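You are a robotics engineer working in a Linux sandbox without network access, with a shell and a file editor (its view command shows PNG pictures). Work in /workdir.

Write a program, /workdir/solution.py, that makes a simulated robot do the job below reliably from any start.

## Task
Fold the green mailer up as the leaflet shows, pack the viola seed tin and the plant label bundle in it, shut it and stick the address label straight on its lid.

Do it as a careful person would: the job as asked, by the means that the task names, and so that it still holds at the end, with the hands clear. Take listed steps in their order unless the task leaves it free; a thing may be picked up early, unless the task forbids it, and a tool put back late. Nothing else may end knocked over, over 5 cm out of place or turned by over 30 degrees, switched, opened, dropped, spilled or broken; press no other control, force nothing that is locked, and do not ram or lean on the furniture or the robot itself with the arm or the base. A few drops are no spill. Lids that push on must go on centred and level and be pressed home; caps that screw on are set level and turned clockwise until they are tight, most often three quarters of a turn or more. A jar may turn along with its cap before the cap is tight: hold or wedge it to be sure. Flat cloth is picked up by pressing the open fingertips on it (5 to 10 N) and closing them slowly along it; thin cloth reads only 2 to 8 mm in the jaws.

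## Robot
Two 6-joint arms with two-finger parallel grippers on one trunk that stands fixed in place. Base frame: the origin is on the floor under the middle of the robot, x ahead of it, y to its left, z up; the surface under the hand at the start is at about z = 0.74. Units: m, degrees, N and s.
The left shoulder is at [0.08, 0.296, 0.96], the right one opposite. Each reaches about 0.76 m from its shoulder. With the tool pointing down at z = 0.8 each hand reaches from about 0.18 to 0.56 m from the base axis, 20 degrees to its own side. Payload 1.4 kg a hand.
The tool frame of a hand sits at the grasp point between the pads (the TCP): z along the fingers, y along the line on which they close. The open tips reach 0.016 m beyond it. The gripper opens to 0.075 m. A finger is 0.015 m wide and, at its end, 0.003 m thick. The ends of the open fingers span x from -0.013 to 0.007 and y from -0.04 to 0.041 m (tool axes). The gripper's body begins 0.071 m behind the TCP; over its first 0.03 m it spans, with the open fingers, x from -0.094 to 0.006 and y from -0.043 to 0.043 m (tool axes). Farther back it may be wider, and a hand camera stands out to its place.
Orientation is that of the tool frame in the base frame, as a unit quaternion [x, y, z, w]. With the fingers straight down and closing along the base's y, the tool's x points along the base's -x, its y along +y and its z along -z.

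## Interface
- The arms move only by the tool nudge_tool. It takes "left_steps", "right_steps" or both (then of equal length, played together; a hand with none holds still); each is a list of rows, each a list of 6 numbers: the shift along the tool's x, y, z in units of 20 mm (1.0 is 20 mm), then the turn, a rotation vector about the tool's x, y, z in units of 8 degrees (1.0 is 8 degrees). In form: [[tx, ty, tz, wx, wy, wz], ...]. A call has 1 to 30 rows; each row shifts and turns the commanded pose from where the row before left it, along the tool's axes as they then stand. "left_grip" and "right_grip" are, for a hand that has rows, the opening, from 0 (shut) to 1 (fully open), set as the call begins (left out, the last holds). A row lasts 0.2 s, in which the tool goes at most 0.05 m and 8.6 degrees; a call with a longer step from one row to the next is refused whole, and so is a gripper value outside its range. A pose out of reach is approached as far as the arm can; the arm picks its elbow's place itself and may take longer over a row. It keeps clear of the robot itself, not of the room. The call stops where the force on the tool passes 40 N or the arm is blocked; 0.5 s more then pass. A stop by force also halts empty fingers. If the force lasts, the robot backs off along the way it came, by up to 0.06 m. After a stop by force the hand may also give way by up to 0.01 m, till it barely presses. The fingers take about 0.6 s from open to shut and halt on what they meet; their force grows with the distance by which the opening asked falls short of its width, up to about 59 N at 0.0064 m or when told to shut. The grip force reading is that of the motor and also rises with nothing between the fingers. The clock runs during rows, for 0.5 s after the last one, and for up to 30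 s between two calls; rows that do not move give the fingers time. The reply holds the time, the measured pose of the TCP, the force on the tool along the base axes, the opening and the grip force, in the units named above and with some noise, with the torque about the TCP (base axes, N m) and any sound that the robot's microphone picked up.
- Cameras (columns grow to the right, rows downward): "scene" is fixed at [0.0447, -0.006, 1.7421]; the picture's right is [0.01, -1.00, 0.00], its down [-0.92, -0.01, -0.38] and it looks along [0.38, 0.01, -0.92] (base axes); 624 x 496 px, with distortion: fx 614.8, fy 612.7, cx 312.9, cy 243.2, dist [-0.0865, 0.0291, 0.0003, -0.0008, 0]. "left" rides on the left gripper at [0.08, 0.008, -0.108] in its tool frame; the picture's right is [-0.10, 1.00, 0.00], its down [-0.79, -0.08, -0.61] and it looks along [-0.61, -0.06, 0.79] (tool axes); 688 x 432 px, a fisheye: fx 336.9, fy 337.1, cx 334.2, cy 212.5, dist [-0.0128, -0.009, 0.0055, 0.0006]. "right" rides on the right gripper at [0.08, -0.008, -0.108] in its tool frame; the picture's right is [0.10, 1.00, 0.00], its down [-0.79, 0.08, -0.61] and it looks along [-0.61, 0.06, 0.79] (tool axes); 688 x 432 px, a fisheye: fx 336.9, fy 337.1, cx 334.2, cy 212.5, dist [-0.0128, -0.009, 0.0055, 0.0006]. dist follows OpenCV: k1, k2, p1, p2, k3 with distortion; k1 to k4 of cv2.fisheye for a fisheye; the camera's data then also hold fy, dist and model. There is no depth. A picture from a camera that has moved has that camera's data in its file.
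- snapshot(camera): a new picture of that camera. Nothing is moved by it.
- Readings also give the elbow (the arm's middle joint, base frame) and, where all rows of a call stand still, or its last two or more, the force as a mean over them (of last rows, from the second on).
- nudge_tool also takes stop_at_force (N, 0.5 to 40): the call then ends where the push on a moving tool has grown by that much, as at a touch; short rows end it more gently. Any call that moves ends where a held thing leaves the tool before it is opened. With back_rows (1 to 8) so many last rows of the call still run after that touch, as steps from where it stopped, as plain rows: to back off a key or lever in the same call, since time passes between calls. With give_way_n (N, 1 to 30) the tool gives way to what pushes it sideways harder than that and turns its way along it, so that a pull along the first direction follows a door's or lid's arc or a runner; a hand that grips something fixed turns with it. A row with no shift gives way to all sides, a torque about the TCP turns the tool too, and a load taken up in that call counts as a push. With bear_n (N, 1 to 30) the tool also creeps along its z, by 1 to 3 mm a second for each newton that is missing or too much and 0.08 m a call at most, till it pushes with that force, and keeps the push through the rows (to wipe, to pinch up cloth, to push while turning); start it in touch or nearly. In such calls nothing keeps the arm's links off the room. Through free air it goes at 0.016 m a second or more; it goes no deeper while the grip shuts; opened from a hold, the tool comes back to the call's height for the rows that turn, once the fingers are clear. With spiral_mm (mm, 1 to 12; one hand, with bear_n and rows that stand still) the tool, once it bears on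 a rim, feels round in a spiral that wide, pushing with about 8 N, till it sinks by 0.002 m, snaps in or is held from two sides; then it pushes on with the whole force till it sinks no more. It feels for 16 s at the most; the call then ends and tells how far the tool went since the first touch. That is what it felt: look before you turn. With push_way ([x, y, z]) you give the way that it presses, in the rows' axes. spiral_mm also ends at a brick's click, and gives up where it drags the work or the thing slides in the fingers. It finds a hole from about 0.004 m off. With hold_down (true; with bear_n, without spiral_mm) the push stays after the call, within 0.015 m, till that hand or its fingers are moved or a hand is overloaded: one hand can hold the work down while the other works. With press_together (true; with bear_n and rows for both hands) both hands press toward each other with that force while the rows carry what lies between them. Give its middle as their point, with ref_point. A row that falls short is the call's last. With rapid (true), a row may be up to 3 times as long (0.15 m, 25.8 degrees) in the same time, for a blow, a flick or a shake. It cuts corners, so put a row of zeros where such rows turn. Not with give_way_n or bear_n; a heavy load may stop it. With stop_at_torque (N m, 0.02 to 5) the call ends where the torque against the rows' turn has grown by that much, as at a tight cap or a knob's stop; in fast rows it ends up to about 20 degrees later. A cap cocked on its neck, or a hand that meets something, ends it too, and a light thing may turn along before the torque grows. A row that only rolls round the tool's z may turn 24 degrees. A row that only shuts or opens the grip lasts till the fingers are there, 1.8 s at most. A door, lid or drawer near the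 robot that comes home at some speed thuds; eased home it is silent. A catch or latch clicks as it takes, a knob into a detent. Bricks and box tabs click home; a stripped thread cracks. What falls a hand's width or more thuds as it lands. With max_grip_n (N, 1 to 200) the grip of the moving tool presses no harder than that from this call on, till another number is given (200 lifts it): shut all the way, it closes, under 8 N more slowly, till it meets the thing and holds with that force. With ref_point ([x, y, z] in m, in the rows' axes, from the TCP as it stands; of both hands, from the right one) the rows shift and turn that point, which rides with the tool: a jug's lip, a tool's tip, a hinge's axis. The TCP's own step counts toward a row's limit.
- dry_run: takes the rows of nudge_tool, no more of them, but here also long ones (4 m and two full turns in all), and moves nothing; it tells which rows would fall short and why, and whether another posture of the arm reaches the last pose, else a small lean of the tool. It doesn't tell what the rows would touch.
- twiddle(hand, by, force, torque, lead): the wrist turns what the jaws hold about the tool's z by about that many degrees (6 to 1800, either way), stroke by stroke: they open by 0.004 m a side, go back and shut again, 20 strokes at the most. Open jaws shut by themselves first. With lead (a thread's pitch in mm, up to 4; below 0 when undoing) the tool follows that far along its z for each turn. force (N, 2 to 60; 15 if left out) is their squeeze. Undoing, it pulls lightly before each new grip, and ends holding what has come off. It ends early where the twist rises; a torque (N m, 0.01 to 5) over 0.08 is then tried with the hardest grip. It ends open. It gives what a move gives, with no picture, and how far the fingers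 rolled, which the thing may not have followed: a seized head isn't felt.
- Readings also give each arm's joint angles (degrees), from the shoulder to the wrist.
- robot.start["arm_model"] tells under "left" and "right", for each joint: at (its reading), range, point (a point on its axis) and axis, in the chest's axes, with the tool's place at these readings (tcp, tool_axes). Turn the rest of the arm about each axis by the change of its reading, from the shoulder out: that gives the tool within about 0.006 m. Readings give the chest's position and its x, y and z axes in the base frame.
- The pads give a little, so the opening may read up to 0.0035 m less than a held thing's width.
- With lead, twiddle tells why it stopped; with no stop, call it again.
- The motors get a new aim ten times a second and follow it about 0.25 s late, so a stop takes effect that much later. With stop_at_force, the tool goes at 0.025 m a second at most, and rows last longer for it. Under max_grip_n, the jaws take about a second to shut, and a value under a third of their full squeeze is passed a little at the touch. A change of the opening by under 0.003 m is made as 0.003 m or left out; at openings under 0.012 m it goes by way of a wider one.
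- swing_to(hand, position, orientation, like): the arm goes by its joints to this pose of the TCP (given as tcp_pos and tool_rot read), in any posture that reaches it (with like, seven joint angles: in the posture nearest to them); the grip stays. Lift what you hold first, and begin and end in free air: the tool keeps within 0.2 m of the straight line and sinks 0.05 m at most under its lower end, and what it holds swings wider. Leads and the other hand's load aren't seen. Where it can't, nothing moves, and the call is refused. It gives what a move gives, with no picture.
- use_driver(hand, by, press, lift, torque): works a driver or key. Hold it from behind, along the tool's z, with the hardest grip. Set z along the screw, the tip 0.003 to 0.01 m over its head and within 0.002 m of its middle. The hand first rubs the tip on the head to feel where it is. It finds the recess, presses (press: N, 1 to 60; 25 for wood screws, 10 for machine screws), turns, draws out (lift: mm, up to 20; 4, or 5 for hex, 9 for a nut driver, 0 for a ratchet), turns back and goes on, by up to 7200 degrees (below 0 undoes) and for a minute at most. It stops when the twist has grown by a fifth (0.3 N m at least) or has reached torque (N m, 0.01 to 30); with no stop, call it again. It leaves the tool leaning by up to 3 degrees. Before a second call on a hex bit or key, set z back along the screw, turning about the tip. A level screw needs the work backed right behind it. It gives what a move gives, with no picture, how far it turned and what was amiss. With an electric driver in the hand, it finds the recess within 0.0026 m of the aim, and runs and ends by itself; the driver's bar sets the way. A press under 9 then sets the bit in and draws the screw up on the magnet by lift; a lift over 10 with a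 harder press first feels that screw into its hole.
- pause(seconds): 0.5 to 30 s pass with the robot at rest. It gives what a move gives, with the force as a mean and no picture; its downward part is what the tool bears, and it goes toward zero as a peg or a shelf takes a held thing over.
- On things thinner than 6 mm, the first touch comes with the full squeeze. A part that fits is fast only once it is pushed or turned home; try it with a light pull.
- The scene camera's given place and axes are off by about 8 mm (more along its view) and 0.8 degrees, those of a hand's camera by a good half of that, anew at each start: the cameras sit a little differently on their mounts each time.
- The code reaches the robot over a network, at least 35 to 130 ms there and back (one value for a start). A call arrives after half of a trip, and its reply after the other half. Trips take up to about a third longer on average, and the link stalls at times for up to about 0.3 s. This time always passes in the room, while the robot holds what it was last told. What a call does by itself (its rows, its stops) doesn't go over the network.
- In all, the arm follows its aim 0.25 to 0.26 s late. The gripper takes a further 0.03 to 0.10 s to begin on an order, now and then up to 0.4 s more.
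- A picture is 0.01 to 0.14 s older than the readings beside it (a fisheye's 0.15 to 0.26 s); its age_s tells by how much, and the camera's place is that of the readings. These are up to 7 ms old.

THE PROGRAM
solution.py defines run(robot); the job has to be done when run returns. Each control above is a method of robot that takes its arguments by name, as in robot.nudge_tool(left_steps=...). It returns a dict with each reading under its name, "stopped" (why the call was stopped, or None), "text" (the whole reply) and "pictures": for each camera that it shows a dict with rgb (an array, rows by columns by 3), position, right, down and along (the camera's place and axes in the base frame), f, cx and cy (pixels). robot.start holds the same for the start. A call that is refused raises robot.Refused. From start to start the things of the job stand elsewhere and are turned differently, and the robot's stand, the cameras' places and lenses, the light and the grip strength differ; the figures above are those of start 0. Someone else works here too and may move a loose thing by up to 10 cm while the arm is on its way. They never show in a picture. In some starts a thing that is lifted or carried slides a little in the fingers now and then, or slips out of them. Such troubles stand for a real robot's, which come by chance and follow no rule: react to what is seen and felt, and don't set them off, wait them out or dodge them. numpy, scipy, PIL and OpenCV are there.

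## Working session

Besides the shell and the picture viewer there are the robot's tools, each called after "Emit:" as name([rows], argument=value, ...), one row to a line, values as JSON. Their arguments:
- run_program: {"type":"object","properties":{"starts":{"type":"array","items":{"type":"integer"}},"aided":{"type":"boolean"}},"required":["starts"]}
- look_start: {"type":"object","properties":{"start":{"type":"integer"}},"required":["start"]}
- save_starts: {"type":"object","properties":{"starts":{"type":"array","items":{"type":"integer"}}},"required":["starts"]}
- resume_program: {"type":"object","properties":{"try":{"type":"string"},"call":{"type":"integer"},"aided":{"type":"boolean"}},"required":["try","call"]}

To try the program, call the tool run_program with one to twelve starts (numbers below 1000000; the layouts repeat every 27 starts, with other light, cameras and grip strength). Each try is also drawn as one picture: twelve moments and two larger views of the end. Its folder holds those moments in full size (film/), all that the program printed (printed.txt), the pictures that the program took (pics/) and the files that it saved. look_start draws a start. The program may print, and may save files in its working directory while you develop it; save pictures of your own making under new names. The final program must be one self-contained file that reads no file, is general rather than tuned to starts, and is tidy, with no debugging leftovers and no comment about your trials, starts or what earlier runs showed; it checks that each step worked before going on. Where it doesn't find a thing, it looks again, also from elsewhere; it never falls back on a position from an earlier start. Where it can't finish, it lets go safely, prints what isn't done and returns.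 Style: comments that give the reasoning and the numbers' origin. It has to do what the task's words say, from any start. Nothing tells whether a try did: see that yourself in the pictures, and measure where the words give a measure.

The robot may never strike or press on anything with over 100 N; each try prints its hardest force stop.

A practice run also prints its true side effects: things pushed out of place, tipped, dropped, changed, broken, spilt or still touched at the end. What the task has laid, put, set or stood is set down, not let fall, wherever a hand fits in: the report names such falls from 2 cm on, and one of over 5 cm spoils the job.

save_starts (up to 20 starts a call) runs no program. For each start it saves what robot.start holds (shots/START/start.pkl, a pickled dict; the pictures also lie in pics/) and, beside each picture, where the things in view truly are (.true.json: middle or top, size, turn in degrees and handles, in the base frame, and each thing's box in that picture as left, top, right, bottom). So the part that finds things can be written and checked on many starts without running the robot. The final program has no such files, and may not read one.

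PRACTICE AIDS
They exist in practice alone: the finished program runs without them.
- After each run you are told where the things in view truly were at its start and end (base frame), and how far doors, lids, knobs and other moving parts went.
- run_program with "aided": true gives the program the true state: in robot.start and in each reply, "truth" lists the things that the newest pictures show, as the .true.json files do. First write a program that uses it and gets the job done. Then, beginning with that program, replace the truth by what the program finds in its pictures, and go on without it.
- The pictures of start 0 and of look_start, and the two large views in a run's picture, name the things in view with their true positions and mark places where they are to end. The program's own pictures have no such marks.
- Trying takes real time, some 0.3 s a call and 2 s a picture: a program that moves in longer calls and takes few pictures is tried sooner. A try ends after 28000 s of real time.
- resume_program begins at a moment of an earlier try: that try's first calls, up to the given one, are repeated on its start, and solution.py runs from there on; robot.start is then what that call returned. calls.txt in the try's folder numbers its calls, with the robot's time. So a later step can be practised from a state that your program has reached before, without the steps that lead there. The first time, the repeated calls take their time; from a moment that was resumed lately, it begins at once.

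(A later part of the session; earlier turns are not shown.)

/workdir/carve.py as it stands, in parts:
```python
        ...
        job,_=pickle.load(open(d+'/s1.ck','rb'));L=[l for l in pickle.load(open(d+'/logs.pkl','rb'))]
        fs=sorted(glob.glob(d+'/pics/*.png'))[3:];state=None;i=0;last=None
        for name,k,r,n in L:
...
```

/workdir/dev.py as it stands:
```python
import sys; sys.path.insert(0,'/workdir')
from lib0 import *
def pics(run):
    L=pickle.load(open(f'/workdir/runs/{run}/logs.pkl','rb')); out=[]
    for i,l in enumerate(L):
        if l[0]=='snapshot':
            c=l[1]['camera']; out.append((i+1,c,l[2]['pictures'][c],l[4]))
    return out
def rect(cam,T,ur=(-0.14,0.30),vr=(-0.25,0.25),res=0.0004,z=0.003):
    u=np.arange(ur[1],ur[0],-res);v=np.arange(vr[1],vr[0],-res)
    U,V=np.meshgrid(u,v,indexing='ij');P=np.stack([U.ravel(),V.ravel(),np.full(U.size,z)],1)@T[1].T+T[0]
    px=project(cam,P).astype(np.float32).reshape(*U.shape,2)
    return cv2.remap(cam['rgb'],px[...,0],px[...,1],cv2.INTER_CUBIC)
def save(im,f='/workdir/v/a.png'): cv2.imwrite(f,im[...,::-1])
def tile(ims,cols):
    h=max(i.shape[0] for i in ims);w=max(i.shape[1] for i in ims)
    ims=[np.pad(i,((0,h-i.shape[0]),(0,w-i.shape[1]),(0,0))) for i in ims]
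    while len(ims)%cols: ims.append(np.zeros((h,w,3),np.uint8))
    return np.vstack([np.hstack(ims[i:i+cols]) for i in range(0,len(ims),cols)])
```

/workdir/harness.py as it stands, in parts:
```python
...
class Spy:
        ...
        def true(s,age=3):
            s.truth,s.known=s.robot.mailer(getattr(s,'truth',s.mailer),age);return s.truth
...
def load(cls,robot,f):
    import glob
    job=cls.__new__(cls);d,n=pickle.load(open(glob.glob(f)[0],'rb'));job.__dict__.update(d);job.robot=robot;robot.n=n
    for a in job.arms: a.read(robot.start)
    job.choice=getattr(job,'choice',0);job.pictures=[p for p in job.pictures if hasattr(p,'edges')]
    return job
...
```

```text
truly, parts that move: green mailer left inner wall turns from 90 (shut) to 0 (open) degrees: 0 at the start, -0.1 to 114.2 on the way, 99.5 at the end; green mailer left wall top turns from 90 (shut) to 0 (open) degrees: 0 at the start, 0 to 90.9 on the way, 79.7 at the end; green mailer right inner wall turns from 90 (shut) to 0 (open) degrees: 0 at the start, 0 to 110.4 on the way, 91.8 at the end; green mailer right wall top turns from 90 (shut) to 0 (open) degrees: 0 at the start, -0.2 to 99.1 on the way, 87.5 at the end; green mailer left outer wall turns from 90 (shut) to 0 (open) degrees: -0 at the start, -0.1 to 90.5 on the way, 89.6 at the end; green mailer right front ear turns from 90 (shut) to 0 (open) degrees: -0 at the start, -34.4 to 150.9 on the way, 89.5 at the end; green mailer right outer wall turns from 90 (shut) to 0 (open) degrees: -0 at the start, -5.4 to 90.4 on the way, 89.5 at the end; green mailer left front ear turns from 90 (shut) to 0 (open) degrees: -0 at the start, -32.2 to 159.5 on the way, 89.5 at the end
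While trying to stick on the label: a move stopped in row 6 (right hand): the held thing left the tool.
While trying to stick on the label: a move stopped in row 4 (right hand): the held thing left the tool.
The mailer is folded, packed, shut and labelled.

start 203: the program ran to its end; ended at 1041 s after 483 calls; force stops 0; side effects: none; picture: runs/120_start203/film.png
truly, at the start (base frame, m): green mailer middle [0.411, 0.073, 0.741], turned -65.0 degrees; viola seed tin middle [0.407, 0.384, 0.748], turned 114.0 degrees; green mailer inside top [0.415, 0.075, 0.743], turned -65.0 degrees; plant label bundle middle [0.511, 0.346, 0.748], turned 97.0 degrees; address label middle [0.58, -0.241, 0.815], turned -118.0 degrees; green mailer front wall middle [0.335, 0.038, 0.741], turned to 0.0 degrees (shut 90.0, open 0.0); green mailer right front ear middle [0.383, -0.065, 0.741], turned to -0.0 degrees (shut 90.0, open 0.0); green mailer left front ear middle [0.289, 0.142, 0.741], turned to -0.0 degrees (shut 90.0, open 0.0); green mailer left inner wall middle [0.331, 0.247, 0.741], turned to 0.0 degrees (shut 90.0, open 0.0); green mailer left wall top middle [0.345, 0.216, 0.741], turned to 0.0 degrees (shut 90.0, open 0.0); green mailer left outer wall middle [0.359, 0.186, 0.741], turned to -0.0 degrees (shut 90.0, open 0.0); green mailer right outer wall middle [0.463, -0.04, 0.741], turned to -0.0 degrees (shut 90.0, open 0.0); green mailer left back ear middle [0.439, 0.211, 0.741], turned to 0.0 degrees (shut 90.0, open 0.0); green mailer right wall top middle [0.477, -0.071, 0.741], turned to 0.0 degrees (shut 90.0, open 0.0); green mailer right inner wall middle [0.491, -0.101, 0.741], turned to 0.0 degrees (shut 90.0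, open 0.0); green mailer back wall middle [0.488, 0.108, 0.741], turned to -0.0 degrees (shut 90.0, open 0.0)
truly, at the end (base frame, m): address label middle [0.378, -0.034, 0.802], turned -91.0 degrees; green mailer left wall top middle [0.382, 0.074, 0.803], turned to 83.0 degrees (shut 90.0, open 0.0); green mailer right wall top middle [0.377, -0.107, 0.803], turned to 87.0 degrees (shut 90.0, open 0.0); green mailer left outer wall middle [0.382, 0.077, 0.772], turned to 89.6 degrees (shut 90.0, open 0.0); green mailer right outer wall middle [0.377, -0.11, 0.772], turned to 89.6 degrees (shut 90.0, open 0.0); green mailer left inner wall middle [0.382, 0.07, 0.773], turned to 96.3 degrees (shut 90.0, open 0.0); green mailer left lid wing middle [0.383, 0.066, 0.778], turned to 89.0 degrees (shut 90.0, open 0.0); green mailer right inner wall middle [0.377, -0.103, 0.773], turned to 92.3 degrees (shut 90.0, open 0.0); green mailer right lid wing middle [0.378, -0.099, 0.778], turned to 89.0 degrees (shut 90.0, open 0.0); green mailer lid middle [0.38, -0.016, 0.8], turned to 91.4 degrees (shut 90.0, open 0.0); green mailer front wall middle [0.326, -0.015, 0.772], turned to 89.3 degrees (shut 90.0, open 0.0); green mailer back wall middle [0.432, -0.018, 0.772], turned to 91.1 degrees (shut 90.0, open 0.0); label feeder middle [0.616, -0.261, 0.777], turned -118.0 degrees; pink blotter middle [0.373, 0.585, 0.751], turned -91.0 degrees; cover card middle [0.458, 0.585, 0.751], turned -89.0 degrees; batten rest middle [0.506, 0.585, 0.744], turned -90.0 degrees
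truly, parts that move: green mailer front wall turns from 90 (shut) to 0 (open) degrees: 0 at the start, -0.3 to 147.6 on the way, 89.3 at the end; green mailer right front ear turns from 90 (shut) to 0 (open) degrees: -0 at the start, -30.6 to 156.8 on the way, 89.5 at the end; green mailer left front ear turns from 90 (shut) to 0 (open) degrees: -0 at the start, -33.9 to 157.7 on the way, 89.5 at the end; green mailer left inner wall turns from 90 (shut) to 0 (open) degrees: 0 at the start, -0.1 to 111.1 on the way, 96.3 at the end; green mailer left wall top turns from 90 (shut) to 0 (open) degrees: 0 at the start, 0 to 99 on the way, 83 at the end; green mailer left outer wall turns from 90 (shut) to 0 (open) degrees: -0 at the start, -6.8 to 90.5 on the way, 89.6 at the end; green mailer right outer wall turns from 90 (shut) to 0 (open) degrees: -0 at the start, -0.1 to 90.5 on the way, 89.6 at the end; green mailer left back ear turns from 90 (shut) to 0 (open) degrees: 0 at the start, -30.3 to 166 on the way, 89.5 at the end
The mailer is folded, packed, shut and labelled.

start 204: the program ran to its end; ended at 1273 s after 569 calls; force stops 0; side effects: none; picture: runs/120_start204/film.png
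truly, at the start (base frame, m): green mailer middle [0.365, 0.149, 0.741], turned -111.0 degrees; viola seed tin middle [0.273, 0.47, 0.748], turned -131.0 degrees; green mailer inside top [0.368, 0.148, 0.743], turned -111.0 degrees; plant label bundle middle [0.537, 0.43, 0.748], turned -106.0 degrees; address label middle [0.515, -0.128, 0.815], turned -94.0 degrees; green mailer left front ear middle [0.328, 0.285, 0.741], turned to -0.0 degrees (shut 90.0, open 0.0); green mailer front wall middle [0.286, 0.179, 0.741], turned to 0.0 degrees (shut 90.0, open 0.0); green mailer left outer wall middle [0.409, 0.265, 0.741], turned to -0.0 degrees (shut 90.0, open 0.0); green mailer left wall top middle [0.421, 0.296, 0.741], turned to 0.0 degrees (shut 90.0, open 0.0); green mailer left inner wall middle [0.433, 0.327, 0.741], turned to 0.0 degrees (shut 90.0, open 0.0); green mailer right front ear middle [0.247, 0.073, 0.741], turned to -0.0 degrees (shut 90.0, open 0.0); green mailer left back ear middle [0.482, 0.225, 0.741], turned to 0.0 degrees (shut 90.0, open 0.0); green mailer back wall middle [0.443, 0.119, 0.741], turned to -0.0 degrees (shut 90.0, open 0.0); green mailer right outer wall middle [0.32, 0.033, 0.741], turned to -0.0 degrees (shut 90.0, open 0.0); green mailer right wall top middle [0.308, 0.002, 0.741], turned to 0.0 degrees (shut 90.0, open 0.0); label feeder middle [0.556, -0.13, 0.777], turned -94.0 degrees
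truly, at the end (base frame, m): address label middle [0.387, 0.016, 0.802], turned -93.0 degrees; green mailer left wall top middle [0.394, 0.129, 0.803], turned to 87.0 degrees (shut 90.0, open 0.0); green mailer right wall top middle [0.386, -0.052, 0.803], turned to 82.3 degrees (shut 90.0, open 0.0); green mailer left outer wall middle [0.394, 0.132, 0.772], turned to 89.6 degrees (shut 90.0, open 0.0); green mailer right outer wall middle [0.386, -0.055, 0.772], turned to 89.6 degrees (shut 90.0, open 0.0); green mailer left inner wall middle [0.394, 0.125, 0.773], turned to 92.3 degrees (shut 90.0, open 0.0); green mailer left lid wing middle [0.395, 0.121, 0.778], turned to 89.0 degrees (shut 90.0, open 0.0); green mailer right inner wall middle [0.387, -0.048, 0.773], turned to 96.9 degrees (shut 90.0, open 0.0); green mailer right lid wing middle [0.388, -0.044, 0.778], turned to 89.7 degrees (shut 90.0, open 0.0); green mailer lid middle [0.391, 0.039, 0.8], turned to 91.4 degrees (shut 90.0, open 0.0); label feeder middle [0.556, -0.13, 0.777], turned -94.0 degrees; green mailer front wall middle [0.336, 0.041, 0.772], turned to 89.3 degrees (shut 90.0, open 0.0); green mailer back wall middle [0.443, 0.036, 0.772], turned to 91.1 degrees (shut 90.0, open 0.0); leaflet middle [0.756, 0.109, 0.873], turned -94.0 degrees; cover card middle [0.358, 0.635, 0.751], turned -89.0 degrees; batten rest middle [0.405, 0.635, 0.744], turned -90.0 degrees
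truly, parts that move: green mailer left front ear turns from 90 (shut) to 0 (open) degrees: -0 at the start, -33.6 to 161.9 on the way, 89.5 at the end; green mailer front wall turns from 90 (shut) to 0 (open) degrees: 0 at the start, 0 to 146.9 on the way, 89.3 at the end; green mailer left outer wall turns from 90 (shut) to 0 (open) degrees: -0 at the start, -6.2 to 90.5 on the way, 89.6 at the end; green mailer left wall top turns from 90 (shut) to 0 (open) degrees: 0 at the start, 0 to 99.1 on the way, 87 at the end; green mailer left inner wall turns from 90 (shut) to 0 (open) degrees: 0 at the start, -0.1 to 106.4 on the way, 92.3 at the end; green mailer right front ear turns from 90 (shut) to 0 (open) degrees: -0 at the start, -27.9 to 162 on the way, 89.5 at the end; green mailer left back ear turns from 90 (shut) to 0 (open) degrees: 0 at the start, -28.5 to 160.6 on the way, 89.5 at the end; green mailer back wall turns from 90 (shut) to 0 (open) degrees: -0 at the start, -0.1 to 92.2 on the way, 91.1 at the end
While trying to stick on the label: the right jaws shut on 7.9 mm.
The mailer is folded, packed, shut and labelled.

start 205: the program ran to its end; ended at 1158 s after 553 calls; force stops 0; side effects: none; picture: runs/120_start205/film.png
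truly, at the start (base frame, m): green mailer middle [0.244, 0.044, 0.741], turned -83.0 degrees; viola seed tin middle [0.441, 0.274, 0.748], turned -28.0 degrees; green mailer inside top [0.248, 0.044, 0.743], turned -83.0 degrees; plant label bundle middle [0.472, 0.398, 0.748], turned -174.0 degrees; address label middle [0.403, -0.346, 0.815], turned -64.0 degrees; green mailer right outer wall middle [0.259, -0.079, 0.741], turned to -0.0 degrees (shut 90.0, open 0.0); green mailer left back ear middle [0.312, 0.167, 0.741], turned to 0.0 degrees (shut 90.0, open 0.0); green mailer right back ear middle [0.34, -0.058, 0.741], turned to 0.0 degrees (shut 90.0, open 0.0); green mailer right wall top middle [0.264, -0.113, 0.741], turned to 0.0 degrees (shut 90.0, open 0.0); green mailer left lid wing middle [0.396, 0.168, 0.741], turned to 0.0 degrees (shut 90.0, open 0.0); green mailer back wall middle [0.327, 0.054, 0.741], turned to -0.0 degrees (shut 90.0, open 0.0); green mailer right front ear middle [0.176, -0.079, 0.741], turned to -0.0 degrees (shut 90.0, open 0.0); green mailer right inner wall middle [0.268, -0.146, 0.741], turned to 0.0 degrees (shut 90.0, open 0.0); green mailer left wall top middle [0.224, 0.2, 0.741], turned to 0.0 degrees (shut 90.0, open 0.0); green mailer left inner wall middle [0.22, 0.233, 0.741], turned to 0.0 degrees (shut 90.0, open 0.0); green mailer left outer wall middle [0.229, 0.167, 0.741], turned to -0.0 degrees (shut 90.0, open 0.0)
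truly, at the end (base frame, m): address label middle [0.429, -0.042, 0.802], turned -81.0 degrees; green mailer right wall top middle [0.437, -0.112, 0.802], turned to 92.4 degrees (shut 90.0, open 0.0); green mailer left wall top middle [0.408, 0.066, 0.803], turned to 81.5 degrees (shut 90.0, open 0.0); label feeder middle [0.439, -0.328, 0.777], turned -64.0 degrees; green mailer right outer wall middle [0.437, -0.115, 0.772], turned to 89.6 degrees (shut 90.0, open 0.0); green mailer left outer wall middle [0.407, 0.069, 0.772], turned to 89.6 degrees (shut 90.0, open 0.0); green mailer right lid wing middle [0.437, -0.104, 0.778], turned to 89.0 degrees (shut 90.0, open 0.0); green mailer right inner wall middle [0.436, -0.108, 0.772], turned to 86.9 degrees (shut 90.0, open 0.0); green mailer left inner wall middle [0.408, 0.062, 0.774], turned to 97.7 degrees (shut 90.0, open 0.0); green mailer left lid wing middle [0.41, 0.058, 0.778], turned to 89.0 degrees (shut 90.0, open 0.0); green mailer lid middle [0.423, -0.023, 0.8], turned to 91.5 degrees (shut 90.0, open 0.0); green mailer front wall middle [0.369, -0.032, 0.772], turned to 89.3 degrees (shut 90.0, open 0.0); green mailer tuck flap middle [0.372, -0.031, 0.771], turned to 88.1 degrees (shut 90.0, open 0.0); green mailer back wall middle [0.474, -0.015, 0.772], turned to 91.1 degrees (shut 90.0, open 0.0); leaflet middle [0.685, 0.144, 0.873], turned -90.0 degrees; blue blotter middle [0.393, 0.585, 0.751], turned -89.0 degrees
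truly, parts that move: green mailer right outer wall turns from 90 (shut) to 0 (open) degrees: -0 at the start, -1 to 90.5 on the way, 89.6 at the end; green mailer left back ear turns from 90 (shut) to 0 (open) degrees: 0 at the start, -29.1 to 163.6 on the way, 89.5 at the end; green mailer right back ear turns from 90 (shut) to 0 (open) degrees: 0 at the start, -29.1 to 165.4 on the way, 89.5 at the end; green mailer right wall top turns from 90 (shut) to 0 (open) degrees: 0 at the start, 0 to 99.2 on the way, 92.4 at the end; green mailer left lid wing turns from 90 (shut) to 0 (open) degrees: 0 at the start, -9.8 to 153.6 on the way, 89 at the end; green mailer back wall turns from 90 (shut) to 0 (open) degrees: -0 at the start, -0 to 94.5 on the way, 91.1 at the end; green mailer right front ear turns from 90 (shut) to 0 (open) degrees: -0 at the start, -27.9 to 154.4 on the way, 89.5 at the end; green mailer right inner wall turns from 90 (shut) to 0 (open) degrees: 0 at the start, -0.1 to 104.8 on the way, 86.9 at the end
The mailer is folded, packed, shut and labelled.

start 206: the program ran to its end; ended at 1131 s after 531 calls; force stops 0; side effects: none; picture: runs/120_start206/film.png
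truly, at the start (base frame, m): green mailer middle [0.328, 0.018, 0.741], turned -81.0 degrees; viola seed tin middle [0.374, 0.387, 0.748], turned 14.0 degrees; green mailer inside top [0.332, 0.019, 0.743], turned -81.0 degrees; plant label bundle middle [0.445, 0.254, 0.748], turned 43.0 degrees; address label middle [0.491, -0.346, 0.815], turned -94.0 degrees; pink blotter middle [0.273, 0.535, 0.751], turned -91.0 degrees; cover card middle [0.358, 0.535, 0.751], turned -89.0 degrees; green mailer front wall middle [0.245, 0.006, 0.741], turned to 0.0 degrees (shut 90.0, open 0.0); green mailer right front ear middle [0.263, -0.106, 0.741], turned to -0.0 degrees (shut 90.0, open 0.0); green mailer right outer wall middle [0.347, -0.104, 0.741], turned to -0.0 degrees (shut 90.0, open 0.0); batten rest middle [0.406, 0.535, 0.744], turned -90.0 degrees; green mailer right wall top middle [0.352, -0.138, 0.741], turned to 0.0 degrees (shut 90.0, open 0.0); thick washer middle [0.338, 0.68, 0.743], turned -90.0 degrees; blue blotter middle [0.443, 0.535, 0.751], turned -89.0 degrees; green mailer right inner wall middle [0.357, -0.171, 0.741], turned to 0.0 degrees (shut 90.0, open 0.0); green mailer right back ear middle [0.427, -0.082, 0.741], turned to 0.0 degrees (shut 90.0, open 0.0)
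truly, at the end (base frame, m): address label middle [0.385, -0.012, 0.802], turned -86.0 degrees; green mailer left wall top middle [0.374, 0.095, 0.803], turned to 77.2 degrees (shut 90.0, open 0.0); green mailer right wall top middle [0.387, -0.085, 0.802], turned to 92.3 degrees (shut 90.0, open 0.0); green mailer left outer wall middle [0.374, 0.098, 0.772], turned to 89.7 degrees (shut 90.0, open 0.0); green mailer right outer wall middle [0.387, -0.088, 0.772], turned to 89.6 degrees (shut 90.0, open 0.0); green mailer left inner wall middle [0.375, 0.091, 0.774], turned to 102.0 degrees (shut 90.0, open 0.0); green mailer left lid wing middle [0.376, 0.087, 0.778], turned to 89.0 degrees (shut 90.0, open 0.0); green mailer right lid wing middle [0.388, -0.077, 0.778], turned to 89.0 degrees (shut 90.0, open 0.0); green mailer right inner wall middle [0.387, -0.081, 0.772], turned to 87.1 degrees (shut 90.0, open 0.0); green mailer lid middle [0.381, 0.005, 0.8], turned to 91.4 degrees (shut 90.0, open 0.0); green mailer front wall middle [0.327, 0.001, 0.772], turned to 89.3 degrees (shut 90.0, open 0.0); green mailer back wall middle [0.433, 0.009, 0.772], turned to 91.2 degrees (shut 90.0, open 0.0); label feeder middle [0.531, -0.349, 0.777], turned -94.0 degrees; cover card middle [0.358, 0.535, 0.751], turned -89.0 degrees; pink blotter middle [0.273, 0.535, 0.751], turned -91.0 degrees; batten rest middle [0.406, 0.535, 0.744], turned -90.0 degrees
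truly, parts that move: green mailer front wall turns from 90 (shut) to 0 (open) degrees: 0 at the start, -0.2 to 147.7 on the way, 89.3 at the end; green mailer right front ear turns from 90 (shut) to 0 (open) degrees: -0 at the start, -35.3 to 157.2 on the way, 89.5 at the end; green mailer right outer wall turns from 90 (shut) to 0 (open) degrees: -0 at the start, -3.3 to 90.5 on the way, 89.6 at the end; green mailer right wall top turns from 90 (shut) to 0 (open) degrees: 0 at the start, -0.1 to 99 on the way, 92.3 at the end; green mailer right inner wall turns from 90 (shut) to 0 (open) degrees: 0 at the start, -1.6 to 110.3 on the way, 87.1 at the end; green mailer right back ear turns from 90 (shut) to 0 (open) degrees: 0 at the start, -27.8 to 163.7 on the way, 89.5 at the end; green mailer left inner wall turns from 90 (shut) to 0 (open) degrees: 0 at the start, -0.1 to 112.7 on the way, 102 at the end; green mailer left wall top turns from 90 (shut) to 0 (open) degrees: 0 at the start, 0 to 87.8 on the way, 77.2 at the end
The mailer is folded, packed, shut and labelled.

start 207: the program ran to its end; ended at 1057 s after 495 calls; force stops 0; side effects: none; picture: runs/120_start207/film.png
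truly, at the start (base frame, m): green mailer middle [0.361, 0.026, 0.741], turned -80.0 degrees; viola seed tin middle [0.336, 0.333, 0.748], turned -83.0 degrees; green mailer inside top [0.365, 0.027, 0.743], turned -80.0 degrees; plant label bundle middle [0.573, 0.272, 0.748], turned 88.0 degrees; address label middle [0.583, -0.3, 0.815], turned -84.0 degrees; green mailer left inner wall middle [0.327, 0.214, 0.741], turned to 0.0 degrees (shut 90.0, open 0.0); green mailer left wall top middle [0.333, 0.182, 0.741], turned to 0.0 degrees (shut 90.0, open 0.0); green mailer right front ear middle [0.3, -0.1, 0.741], turned to -0.0 degrees (shut 90.0, open 0.0); green mailer front wall middle [0.278, 0.011, 0.741], turned to 0.0 degrees (shut 90.0, open 0.0); green mailer left outer wall middle [0.339, 0.148, 0.741], turned to -0.0 degrees (shut 90.0, open 0.0); green mailer left back ear middle [0.422, 0.153, 0.741], turned to 0.0 degrees (shut 90.0, open 0.0); green mailer right outer wall middle [0.383, -0.096, 0.741], turned to -0.0 degrees (shut 90.0, open 0.0); green mailer left front ear middle [0.259, 0.123, 0.741], turned to -0.0 degrees (shut 90.0, open 0.0); green mailer right wall top middle [0.389, -0.129, 0.741], turned to 0.0 degrees (shut 90.0, open 0.0); green mailer right inner wall middle [0.395, -0.162, 0.741], turned to 0.0 degrees (shut 90.0, open 0.0); green mailer left lid wing middle [0.506, 0.159, 0.741], turned to 0.0 degrees (shut 90.0, open 0.0)
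truly, at the end (base frame, m): address label middle [0.415, -0.02, 0.802], turned -91.0 degrees; green mailer right wall top middle [0.413, -0.09, 0.803], turned to 85.7 degrees (shut 90.0, open 0.0); green mailer left wall top middle [0.414, 0.09, 0.803], turned to 81.9 degrees (shut 90.0, open 0.0); green mailer right outer wall middle [0.413, -0.094, 0.772], turned to 89.6 degrees (shut 90.0, open 0.0); green mailer left outer wall middle [0.414, 0.093, 0.772], turned to 89.6 degrees (shut 90.0, open 0.0); green mailer right inner wall middle [0.413, -0.087, 0.773], turned to 93.6 degrees (shut 90.0, open 0.0); green mailer right lid wing middle [0.414, -0.082, 0.778], turned to 91.5 degrees (shut 90.0, open 0.0); green mailer left inner wall middle [0.414, 0.086, 0.773], turned to 97.4 degrees (shut 90.0, open 0.0); green mailer left lid wing middle [0.415, 0.082, 0.778], turned to 89.0 degrees (shut 90.0, open 0.0); green mailer lid middle [0.414, 0.0, 0.8], turned to 91.4 degrees (shut 90.0, open 0.0); green mailer tuck flap middle [0.363, 0.0, 0.771], turned to 88.1 degrees (shut 90.0, open 0.0); green mailer front wall middle [0.36, 0.0, 0.772], turned to 89.3 degrees (shut 90.0, open 0.0); green mailer back wall middle [0.467, -0.001, 0.772], turned to 91.1 degrees (shut 90.0, open 0.0); label feeder middle [0.623, -0.296, 0.777], turned -84.0 degrees; cover card middle [0.408, 0.535, 0.751], turned -89.0 degrees; pink blotter middle [0.323, 0.535, 0.751], turned -91.0 degrees
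truly, parts that move: green mailer left inner wall turns from 90 (shut) to 0 (open) degrees: 0 at the start, -0.1 to 110.3 on the way, 97.4 at the end; green mailer left wall top turns from 90 (shut) to 0 (open) degrees: 0 at the start, 0 to 99.4 on the way, 81.9 at the end; green mailer right front ear turns from 90 (shut) to 0 (open) degrees: -0 at the start, -34 to 156.4 on the way, 89.5 at the end; green mailer front wall turns from 90 (shut) to 0 (open) degrees: 0 at the start, 0 to 145.2 on the way, 89.3 at the end; green mailer left outer wall turns from 90 (shut) to 0 (open) degrees: -0 at the start, -0.2 to 90.7 on the way, 89.6 at the end; green mailer left back ear turns from 90 (shut) to 0 (open) degrees: 0 at the start, -28.5 to 169.6 on the way, 89.5 at the end; green mailer right outer wall turns from 90 (shut) to 0 (open) degrees: -0 at the start, -4.3 to 90.5 on the way, 89.6 at the end; green mailer left front ear turns from 90 (shut) to 0 (open) degrees: -0 at the start, -24.6 to 164.4 on the way, 89.5 at the end
The mailer is folded, packed, shut and labelled.

start 208: the program ran to its end; ended at 1151 s after 525 calls; force stops 1, the hardest at 40 N; side effects: none; picture: runs/120_start208/film.png
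truly, at the start (base frame, m): green mailer middle [0.359, 0.004, 0.741], turned -106.0 degrees; viola seed tin middle [0.331, 0.298, 0.748], turned 172.0 degrees; green mailer inside top [0.363, 0.003, 0.743], turned -106.0 degrees; plant label bundle middle [0.542, 0.203, 0.748], turned 145.0 degrees; address label middle [0.509, -0.252, 0.815], turned -119.0 degrees; green mailer left front ear middle [0.312, 0.137, 0.741], turned to -0.0 degrees (shut 90.0, open 0.0); green mailer left outer wall middle [0.394, 0.123, 0.741], turned to -0.0 degrees (shut 90.0, open 0.0); green mailer left wall top middle [0.404, 0.156, 0.741], turned to 0.0 degrees (shut 90.0, open 0.0); green mailer right front ear middle [0.248, -0.081, 0.741], turned to -0.0 degrees (shut 90.0, open 0.0); green mailer front wall middle [0.279, 0.028, 0.741], turned to 0.0 degrees (shut 90.0, open 0.0); green mailer left inner wall middle [0.413, 0.188, 0.741], turned to 0.0 degrees (shut 90.0, open 0.0); green mailer right outer wall middle [0.324, -0.114, 0.741], turned to -0.0 degrees (shut 90.0, open 0.0); green mailer right wall top middle [0.315, -0.147, 0.741], turned to 0.0 degrees (shut 90.0, open 0.0); green mailer right inner wall middle [0.306, -0.179, 0.741], turned to 0.0 degrees (shut 90.0, open 0.0); green mailer left back ear middle [0.471, 0.09, 0.741], turned to 0.0 degrees (shut 90.0, open 0.0); green mailer right back ear middle [0.407, -0.128, 0.741], turned to 0.0 degrees (shut 90.0, open 0.0)
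truly, at the end (base frame, m): address label middle [0.428, -0.019, 0.802], turned -90.0 degrees; green mailer right wall top middle [0.424, -0.089, 0.802], turned to 90.5 degrees (shut 90.0, open 0.0); green mailer left wall top middle [0.424, 0.091, 0.803], turned to 83.2 degrees (shut 90.0, open 0.0); green mailer right outer wall middle [0.424, -0.092, 0.772], turned to 89.5 degrees (shut 90.0, open 0.0); green mailer left outer wall middle [0.424, 0.095, 0.772], turned to 89.6 degrees (shut 90.0, open 0.0); green mailer right lid wing middle [0.425, -0.081, 0.778], turned to 89.0 degrees (shut 90.0, open 0.0); green mailer right inner wall middle [0.424, -0.085, 0.772], turned to 88.8 degrees (shut 90.0, open 0.0); green mailer left inner wall middle [0.424, 0.088, 0.773], turned to 96.0 degrees (shut 90.0, open 0.0); green mailer left lid wing middle [0.425, 0.083, 0.778], turned to 89.0 degrees (shut 90.0, open 0.0); label feeder middle [0.544, -0.272, 0.777], turned -119.0 degrees; green mailer lid middle [0.425, 0.001, 0.8], turned to 91.5 degrees (shut 90.0, open 0.0); green mailer front wall middle [0.37, 0.001, 0.772], turned to 89.3 degrees (shut 90.0, open 0.0); green mailer back wall middle [0.477, 0.001, 0.772], turned to 91.1 degrees (shut 90.0, open 0.0); batten rest middle [0.406, 0.535, 0.744], turned -90.0 degrees; blue blotter middle [0.443, 0.535, 0.751], turned -89.0 degrees; cover card middle [0.358, 0.535, 0.751], turned -89.0 degrees
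truly, parts that move: green mailer left front ear turns from 90 (shut) to 0 (open) degrees: -0 at the start, -32.8 to 158 on the way, 89.5 at the end; green mailer left outer wall turns from 90 (shut) to 0 (open) degrees: -0 at the start, -6.6 to 90.4 on the way, 89.6 at the end; green mailer left wall top turns from 90 (shut) to 0 (open) degrees: 0 at the start, 0 to 98.8 on the way, 83.2 at the end; green mailer right front ear turns from 90 (shut) to 0 (open) degrees: -0 at the start, -33.2 to 155.7 on the way, 89.5 at the end; green mailer front wall turns from 90 (shut) to 0 (open) degrees: 0 at the start, 0 to 148.1 on the way, 89.3 at the end; green mailer left inner wall turns from 90 (shut) to 0 (open) degrees: 0 at the start, -0.1 to 107.8 on the way, 96 at the end; green mailer right outer wall turns from 90 (shut) to 0 (open) degrees: -0 at the start, -0.1 to 90.4 on the way, 89.5 at the end; green mailer right wall top turns from 90 (shut) to 0 (open) degrees: 0 at the start, 0 to 93.6 on the way, 90.5 at the end
The mailer is folded, packed, shut and labelled.

start 209: the program ran to its end; ended at 1093 s after 503 calls; force stops 0; side effects: none; picture: runs/120_start209/film.png
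truly, at the start (base frame, m): green mailer middle [0.354, -0.013, 0.741], turned -99.0 degrees; viola seed tin middle [0.384, 0.361, 0.748], turned -176.0 degrees; green mailer inside top [0.358, -0.014, 0.743], turned -99.0 degrees; plant label bundle middle [0.569, 0.198, 0.748], turned 178.0 degrees; address label middle [0.306, -0.395, 0.815], turned -65.0 degrees; green mailer left inner wall middle [0.385, 0.175, 0.741], turned to 0.0 degrees (shut 90.0, open 0.0); green mailer left wall top middle [0.38, 0.143, 0.741], turned to 0.0 degrees (shut 90.0, open 0.0); green mailer left outer wall middle [0.374, 0.109, 0.741], turned to -0.0 degrees (shut 90.0, open 0.0); green mailer left front ear middle [0.291, 0.112, 0.741], turned to -0.0 degrees (shut 90.0, open 0.0); green mailer left back ear middle [0.454, 0.085, 0.741], turned to 0.0 degrees (shut 90.0, open 0.0); green mailer right front ear middle [0.254, -0.111, 0.741], turned to -0.0 degrees (shut 90.0, open 0.0); green mailer front wall middle [0.271, 0.001, 0.741], turned to 0.0 degrees (shut 90.0, open 0.0); green mailer right outer wall middle [0.334, -0.135, 0.741], turned to -0.0 degrees (shut 90.0, open 0.0); green mailer right wall top middle [0.328, -0.169, 0.741], turned to 0.0 degrees (shut 90.0, open 0.0); green mailer right inner wall middle [0.323, -0.202, 0.741], turned to 0.0 degrees (shut 90.0, open 0.0); green mailer left lid wing middle [0.536, 0.062, 0.741], turned to 0.0 degrees (shut 90.0, open 0.0)
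truly, at the end (base frame, m): address label middle [0.419, -0.018, 0.802], turned -87.0 degrees; green mailer right wall top middle [0.424, -0.09, 0.803], turned to 85.9 degrees (shut 90.0, open 0.0); green mailer left wall top middle [0.414, 0.09, 0.803], turned to 78.9 degrees (shut 90.0, open 0.0); green mailer right outer wall middle [0.424, -0.093, 0.772], turned to 89.6 degrees (shut 90.0, open 0.0); green mailer right inner wall middle [0.424, -0.086, 0.773], turned to 93.4 degrees (shut 90.0, open 0.0); green mailer left outer wall middle [0.414, 0.093, 0.772], turned to 89.6 degrees (shut 90.0, open 0.0); green mailer right lid wing middle [0.425, -0.08, 0.778], turned to 95.2 degrees (shut 90.0, open 0.0); green mailer left inner wall middle [0.414, 0.086, 0.774], turned to 100.3 degrees (shut 90.0, open 0.0); green mailer left lid wing middle [0.415, 0.082, 0.778], turned to 89.1 degrees (shut 90.0, open 0.0); label feeder middle [0.343, -0.379, 0.777], turned -65.0 degrees; green mailer lid middle [0.419, 0.0, 0.8], turned to 91.5 degrees (shut 90.0, open 0.0); green mailer tuck flap middle [0.368, -0.003, 0.771], turned to 88.1 degrees (shut 90.0, open 0.0); green mailer front wall middle [0.365, -0.003, 0.772], turned to 89.3 degrees (shut 90.0, open 0.0); green mailer back wall middle [0.472, 0.003, 0.772], turned to 91.1 degrees (shut 90.0, open 0.0); cover card middle [0.358, 0.535, 0.751], turned -89.0 degrees; batten rest middle [0.405, 0.535, 0.744], turned -90.0 degrees
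truly, parts that move: green mailer left inner wall turns from 90 (shut) to 0 (open) degrees: 0 at the start, -0.1 to 111.1 on the way, 100.3 at the end; green mailer left wall top turns from 90 (shut) to 0 (open) degrees: 0 at the start, -0.1 to 89.1 on the way, 78.9 at the end; green mailer left outer wall turns from 90 (shut) to 0 (open) degrees: -0 at the start, -5.1 to 90.4 on the way, 89.6 at the end; green mailer left front ear turns from 90 (shut) to 0 (open) degrees: -0 at the start, -33.7 to 161.9 on the way, 89.5 at the end; green mailer left back ear turns from 90 (shut) to 0 (open) degrees: 0 at the start, -25.5 to 162.7 on the way, 89.5 at the end; green mailer right front ear turns from 90 (shut) to 0 (open) degrees: -0 at the start, -33.5 to 138.1 on the way, 89.5 at the end; green mailer front wall turns from 90 (shut) to 0 (open) degrees: 0 at the start, -0.1 to 148.2 on the way, 89.3 at the end; green mailer right outer wall turns from 90 (shut) to 0 (open) degrees: -0 at the start, -0.1 to 90.4 on the way, 89.6 at the end
The mailer is folded, packed, shut and labelled.
```

```bash
cd /workdir && cp solution.py old/solution_run120.py; head -3 runs/120_start202/calls.txt | cut -c1-250; tail -62 runs/120_start202/calls.txt | cut -c1-150 | grep -v snapshot | head -40; ls runs/120_start202/pics | tail -50 | grep png | tr '\n' ' '
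```

```text
1 1.0 s swing_to
2 1.8 s swing_to
3 1.8 s snapshot
488 1048.5 s nudge_tool
489 1049.2 s swing_to
490 1050.0 s swing_to
491 1054.6 s nudge_tool
492 1058.0 s nudge_tool
495 1061.8 s nudge_tool
499 1071.0 s nudge_tool
501 1073.9 s nudge_tool
502 1077.1 s nudge_tool
503 1078.5 s nudge_tool
504 1079.2 s nudge_tool
505 1080.6 s nudge_tool
506 1083.2 s nudge_tool
507 1083.9 s nudge_tool
508 1085.3 s nudge_tool
509 1086.1 s nudge_tool
510 1087.4 s nudge_tool
511 1088.2 s nudge_tool
512 1089.0 s swing_to
513 1089.8 s swing_to
514 1094.3 s nudge_tool
515 1097.8 s nudge_tool
518 1101.3 s nudge_tool
522 1110.7 s nudge_tool
524 1113.6 s nudge_tool
525 1117.2 s nudge_tool
526 1120.2 s nudge_tool
527 1124.4 s nudge_tool
529 1125.5 s nudge_tool
530 1127.1 s nudge_tool
531 1130.3 s nudge_tool
532 1135.7 s nudge_tool
533 1140.3 s nudge_tool
534 1141.6 s nudge_tool
535 1144.0 s nudge_tool
536 1145.2 s nudge_tool
537 1149.5 s nudge_tool
538 1153.8 s nudge_tool
539 1157.9 s nudge_tool
540 1160.7 s nudge_tool
486_left.png 487_right.png 500_scene.png 501_left.png 502_right.png 507_scene.png 508_left.png 509_right.png 511_right.png 527_left.png 528_right.png 530_scene.png 531_left.png 532_right.png 534_right.png 550_left.png 551_right.png 553_scene.png 554_left.png 555_right.png 557_right.png 562_scene.png 581_scene.png 582_left.png 583_right.png 
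```

```bash
cd /workdir && cat > tp.py <<'F'
"tp.py run:file ...: tile named pictures of a run"
import sys,glob
from dev import *
ims=[]
for a in sys.argv[1:]:
    r,f=a.split(':');im=cv2.imread(glob.glob(f'/workdir/runs/{r}/pics/{f}*.png')[0])[...,::-1]
    ims.append(cv2.resize(im,(546,int(546*im.shape[0]/im.shape[1])),interpolation=cv2.INTER_AREA))
save(tile(ims,min(3,len(ims))))
F
sed -n '470,490p' runs/120_start202/calls.txt | tr '\n' ';'; ls runs/120_start204/pics | tail -36 | grep png | tr '\n' ' '; python tp.py 120_start202:511 120_start202:530 120_start202:534 120_start202:553 120_start202:557 120_start202:581
```

```text
470 1018.9 s nudge_tool;471 1022.3 s nudge_tool;472 1025.5 s nudge_tool;473 1025.6 s snapshot;474 1025.7 s snapshot;475 1025.8 s snapshot;476 1030.9 s nudge_tool;477 1031.0 s snapshot;478 1033.8 s nudge_tool;479 1037.3 s nudge_tool;480 1038.7 s nudge_tool;481 1039.4 s nudge_tool;482 1040.8 s nudge_tool;483 1043.4 s nudge_tool;484 1044.2 s nudge_tool;485 1045.5 s nudge_tool;486 1046.3 s nudge_tool;487 1047.7 s nudge_tool;488 1048.5 s nudge_tool;489 1049.2 s swing_to;490 1050.0 s swing_to;525_right.png 538_scene.png 539_left.png 540_right.png 545_scene.png 546_left.png 547_right.png 549_right.png 566_left.png 567_right.png 569_scene.png 570_left.png 571_right.png 573_right.png 578_scene.png 597_scene.png 598_left.png 599_right.png 
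```

View /workdir/v/a.png

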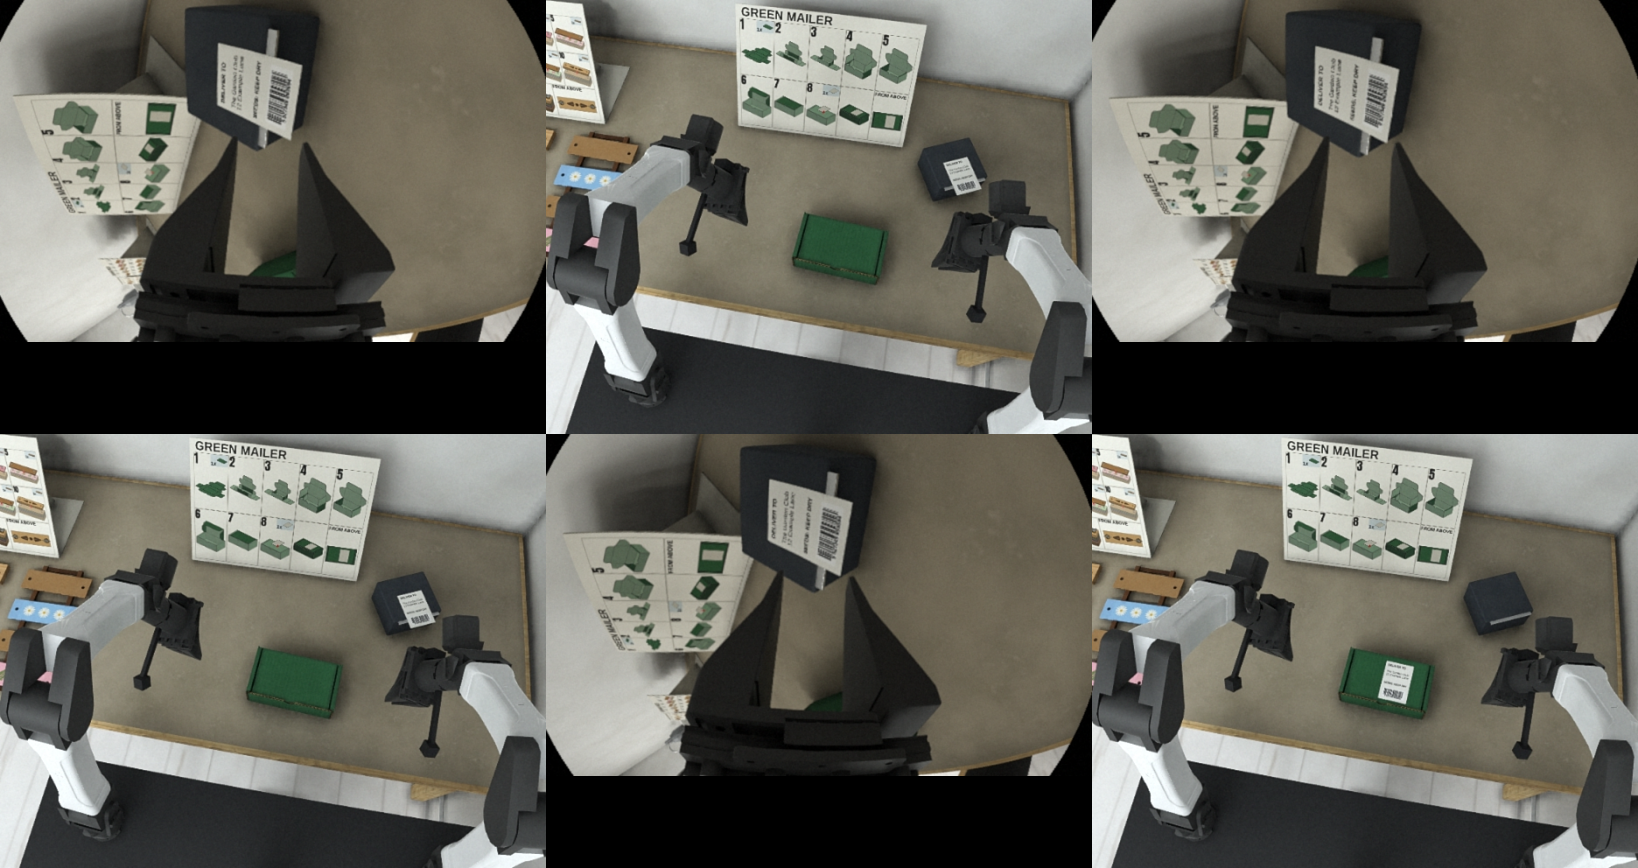

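```bash
cd /workdir && python - <<'F'
import json,glob
for f in glob.glob('shots/1[0-5]*/pics/000_scene.true.json'):
    j=json.load(open(f));j=j if isinstance(j,list) else j.get('things',j)
    t=[x for x in j if 'label feeder' in x['name'] or 'address' in x['name']]
    if len(t)==2: print(t);break
F
python - <<'F'
import sys;sys.path.insert(0,'/workdir')
from dev import *
import glob
ims=[]
for r,f in(('120_start202','511'),('120_start202','557'),('120_start204','549'),('120_start204','573')):
    im=cv2.imread(glob.glob(f'/workdir/runs/{r}/pics/{f}*.png')[0])[...,::-1]
    ims.append(cv2.resize(im[0:230,200:460],None,fx=3,fy=3,interpolation=cv2.INTER_CUBIC))
save(tile(ims,2))
F
```

```text
[{'name': 'address label', 'centre': [0.483, -0.332, 0.815], 'size': [0.06, 0.085, 0.0], 'yaw': -90.0, 'tilt': 0, 'foot_top_z': [0.814, 0.816], 'box': [455, 283, 500, 332]}, {'name': 'label feeder', 'centre': [0.524, -0.332, 0.777], 'size': [0.12, 0.118, 0.075], 'yaw': -90.0, 'tilt': 0, 'foot_top_z': [0.74, 0.815], 'box': [449, 255, 524, 332]}]
```

View /workdir/v/a.png

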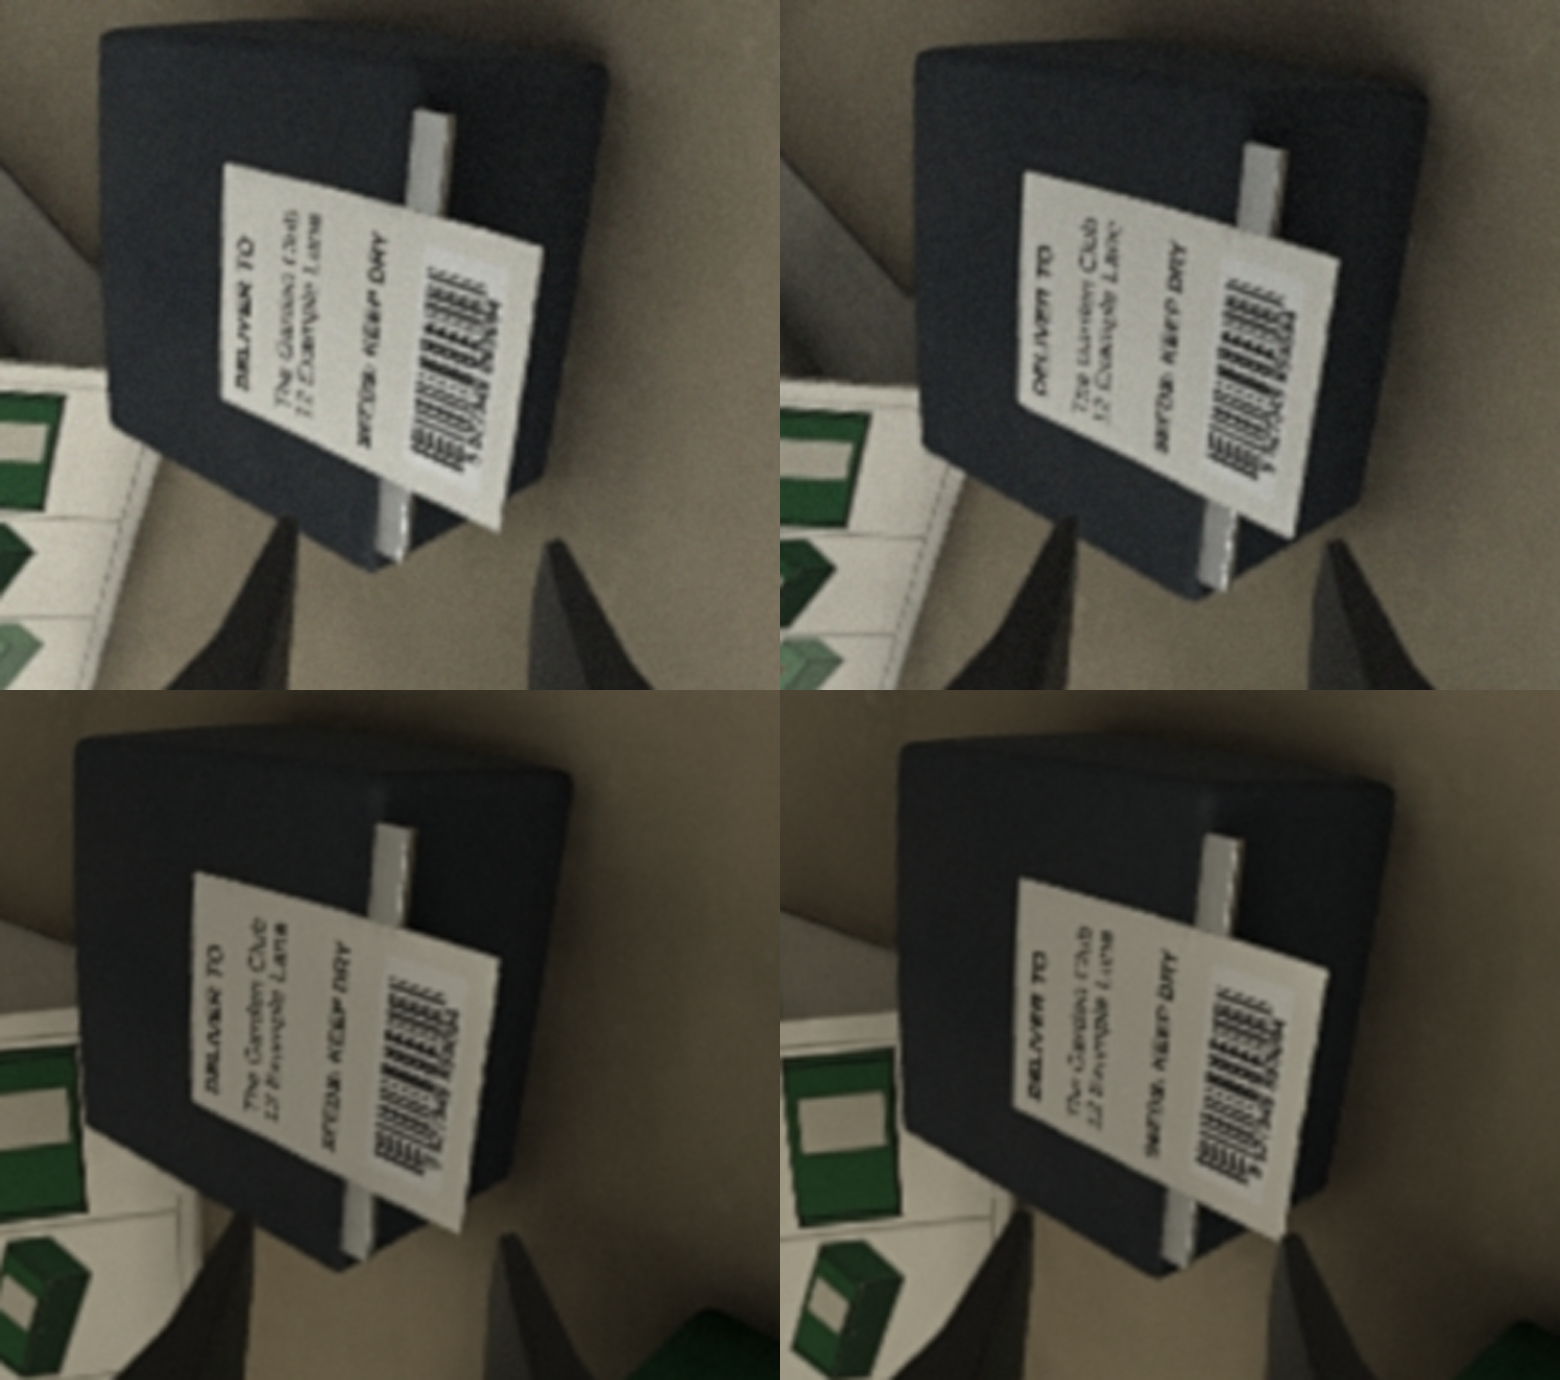

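```bash
cd /workdir && cat > pk.py <<'F'
"pk.py run: the packed tray of each start (the left hand's picture after the last thing went in), and the end"
import sys,glob,os,json
from dev import *
ims=[]
for d in sorted(glob.glob(f'/workdir/runs/{sys.argv[1]}_*')):
    C=[l.split() for l in open(d+'/calls.txt')];C=[(int(c[0]),float(c[1]),c[3]) for c in C if len(c)>3]
    P=[c[0] for a,c in zip(C,C[1:]) if c[2]=='pause' and c[1]-a[1]>14]
    fs=sorted(glob.glob(d+'/pics/*.png'),key=lambda f:int(os.path.basename(f).split('_')[0]));S=[c[0] for c in C if c[2]=='snapshot'];fs=fs[-len(S):]
    f=[f for f,n in zip(fs,S) if n<P[-1] and f.endswith('scene.png')][-1]
    j=json.load(open(f[:-3]+'json'));im=cv2.imread(f)[...,::-1]
    g=(im[...,1].astype(int)*2-im[...,0]*1.3-im[...,2]*1.1>12).astype(np.uint8);n,l,st,c=cv2.connectedComponentsWithStats(cv2.morphologyEx(g,cv2.MORPH_OPEN,np.ones((5,5))))
    x,y=c[1+st[1:,4].argmax()].astype(int);t=cv2.getRectSubPix(np.ascontiguousarray(im),(130,130),(float(x),float(y)))
    t=cv2.resize(t,None,fx=2.4,fy=2.4,interpolation=cv2.INTER_CUBIC);cv2.putText(t,d.split('start')[1],(4,18),0,0.6,(255,255,0),2);ims.append(t)
save(tile(ims,5))
F
python pk.py 120
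```

```text
(no output)
```

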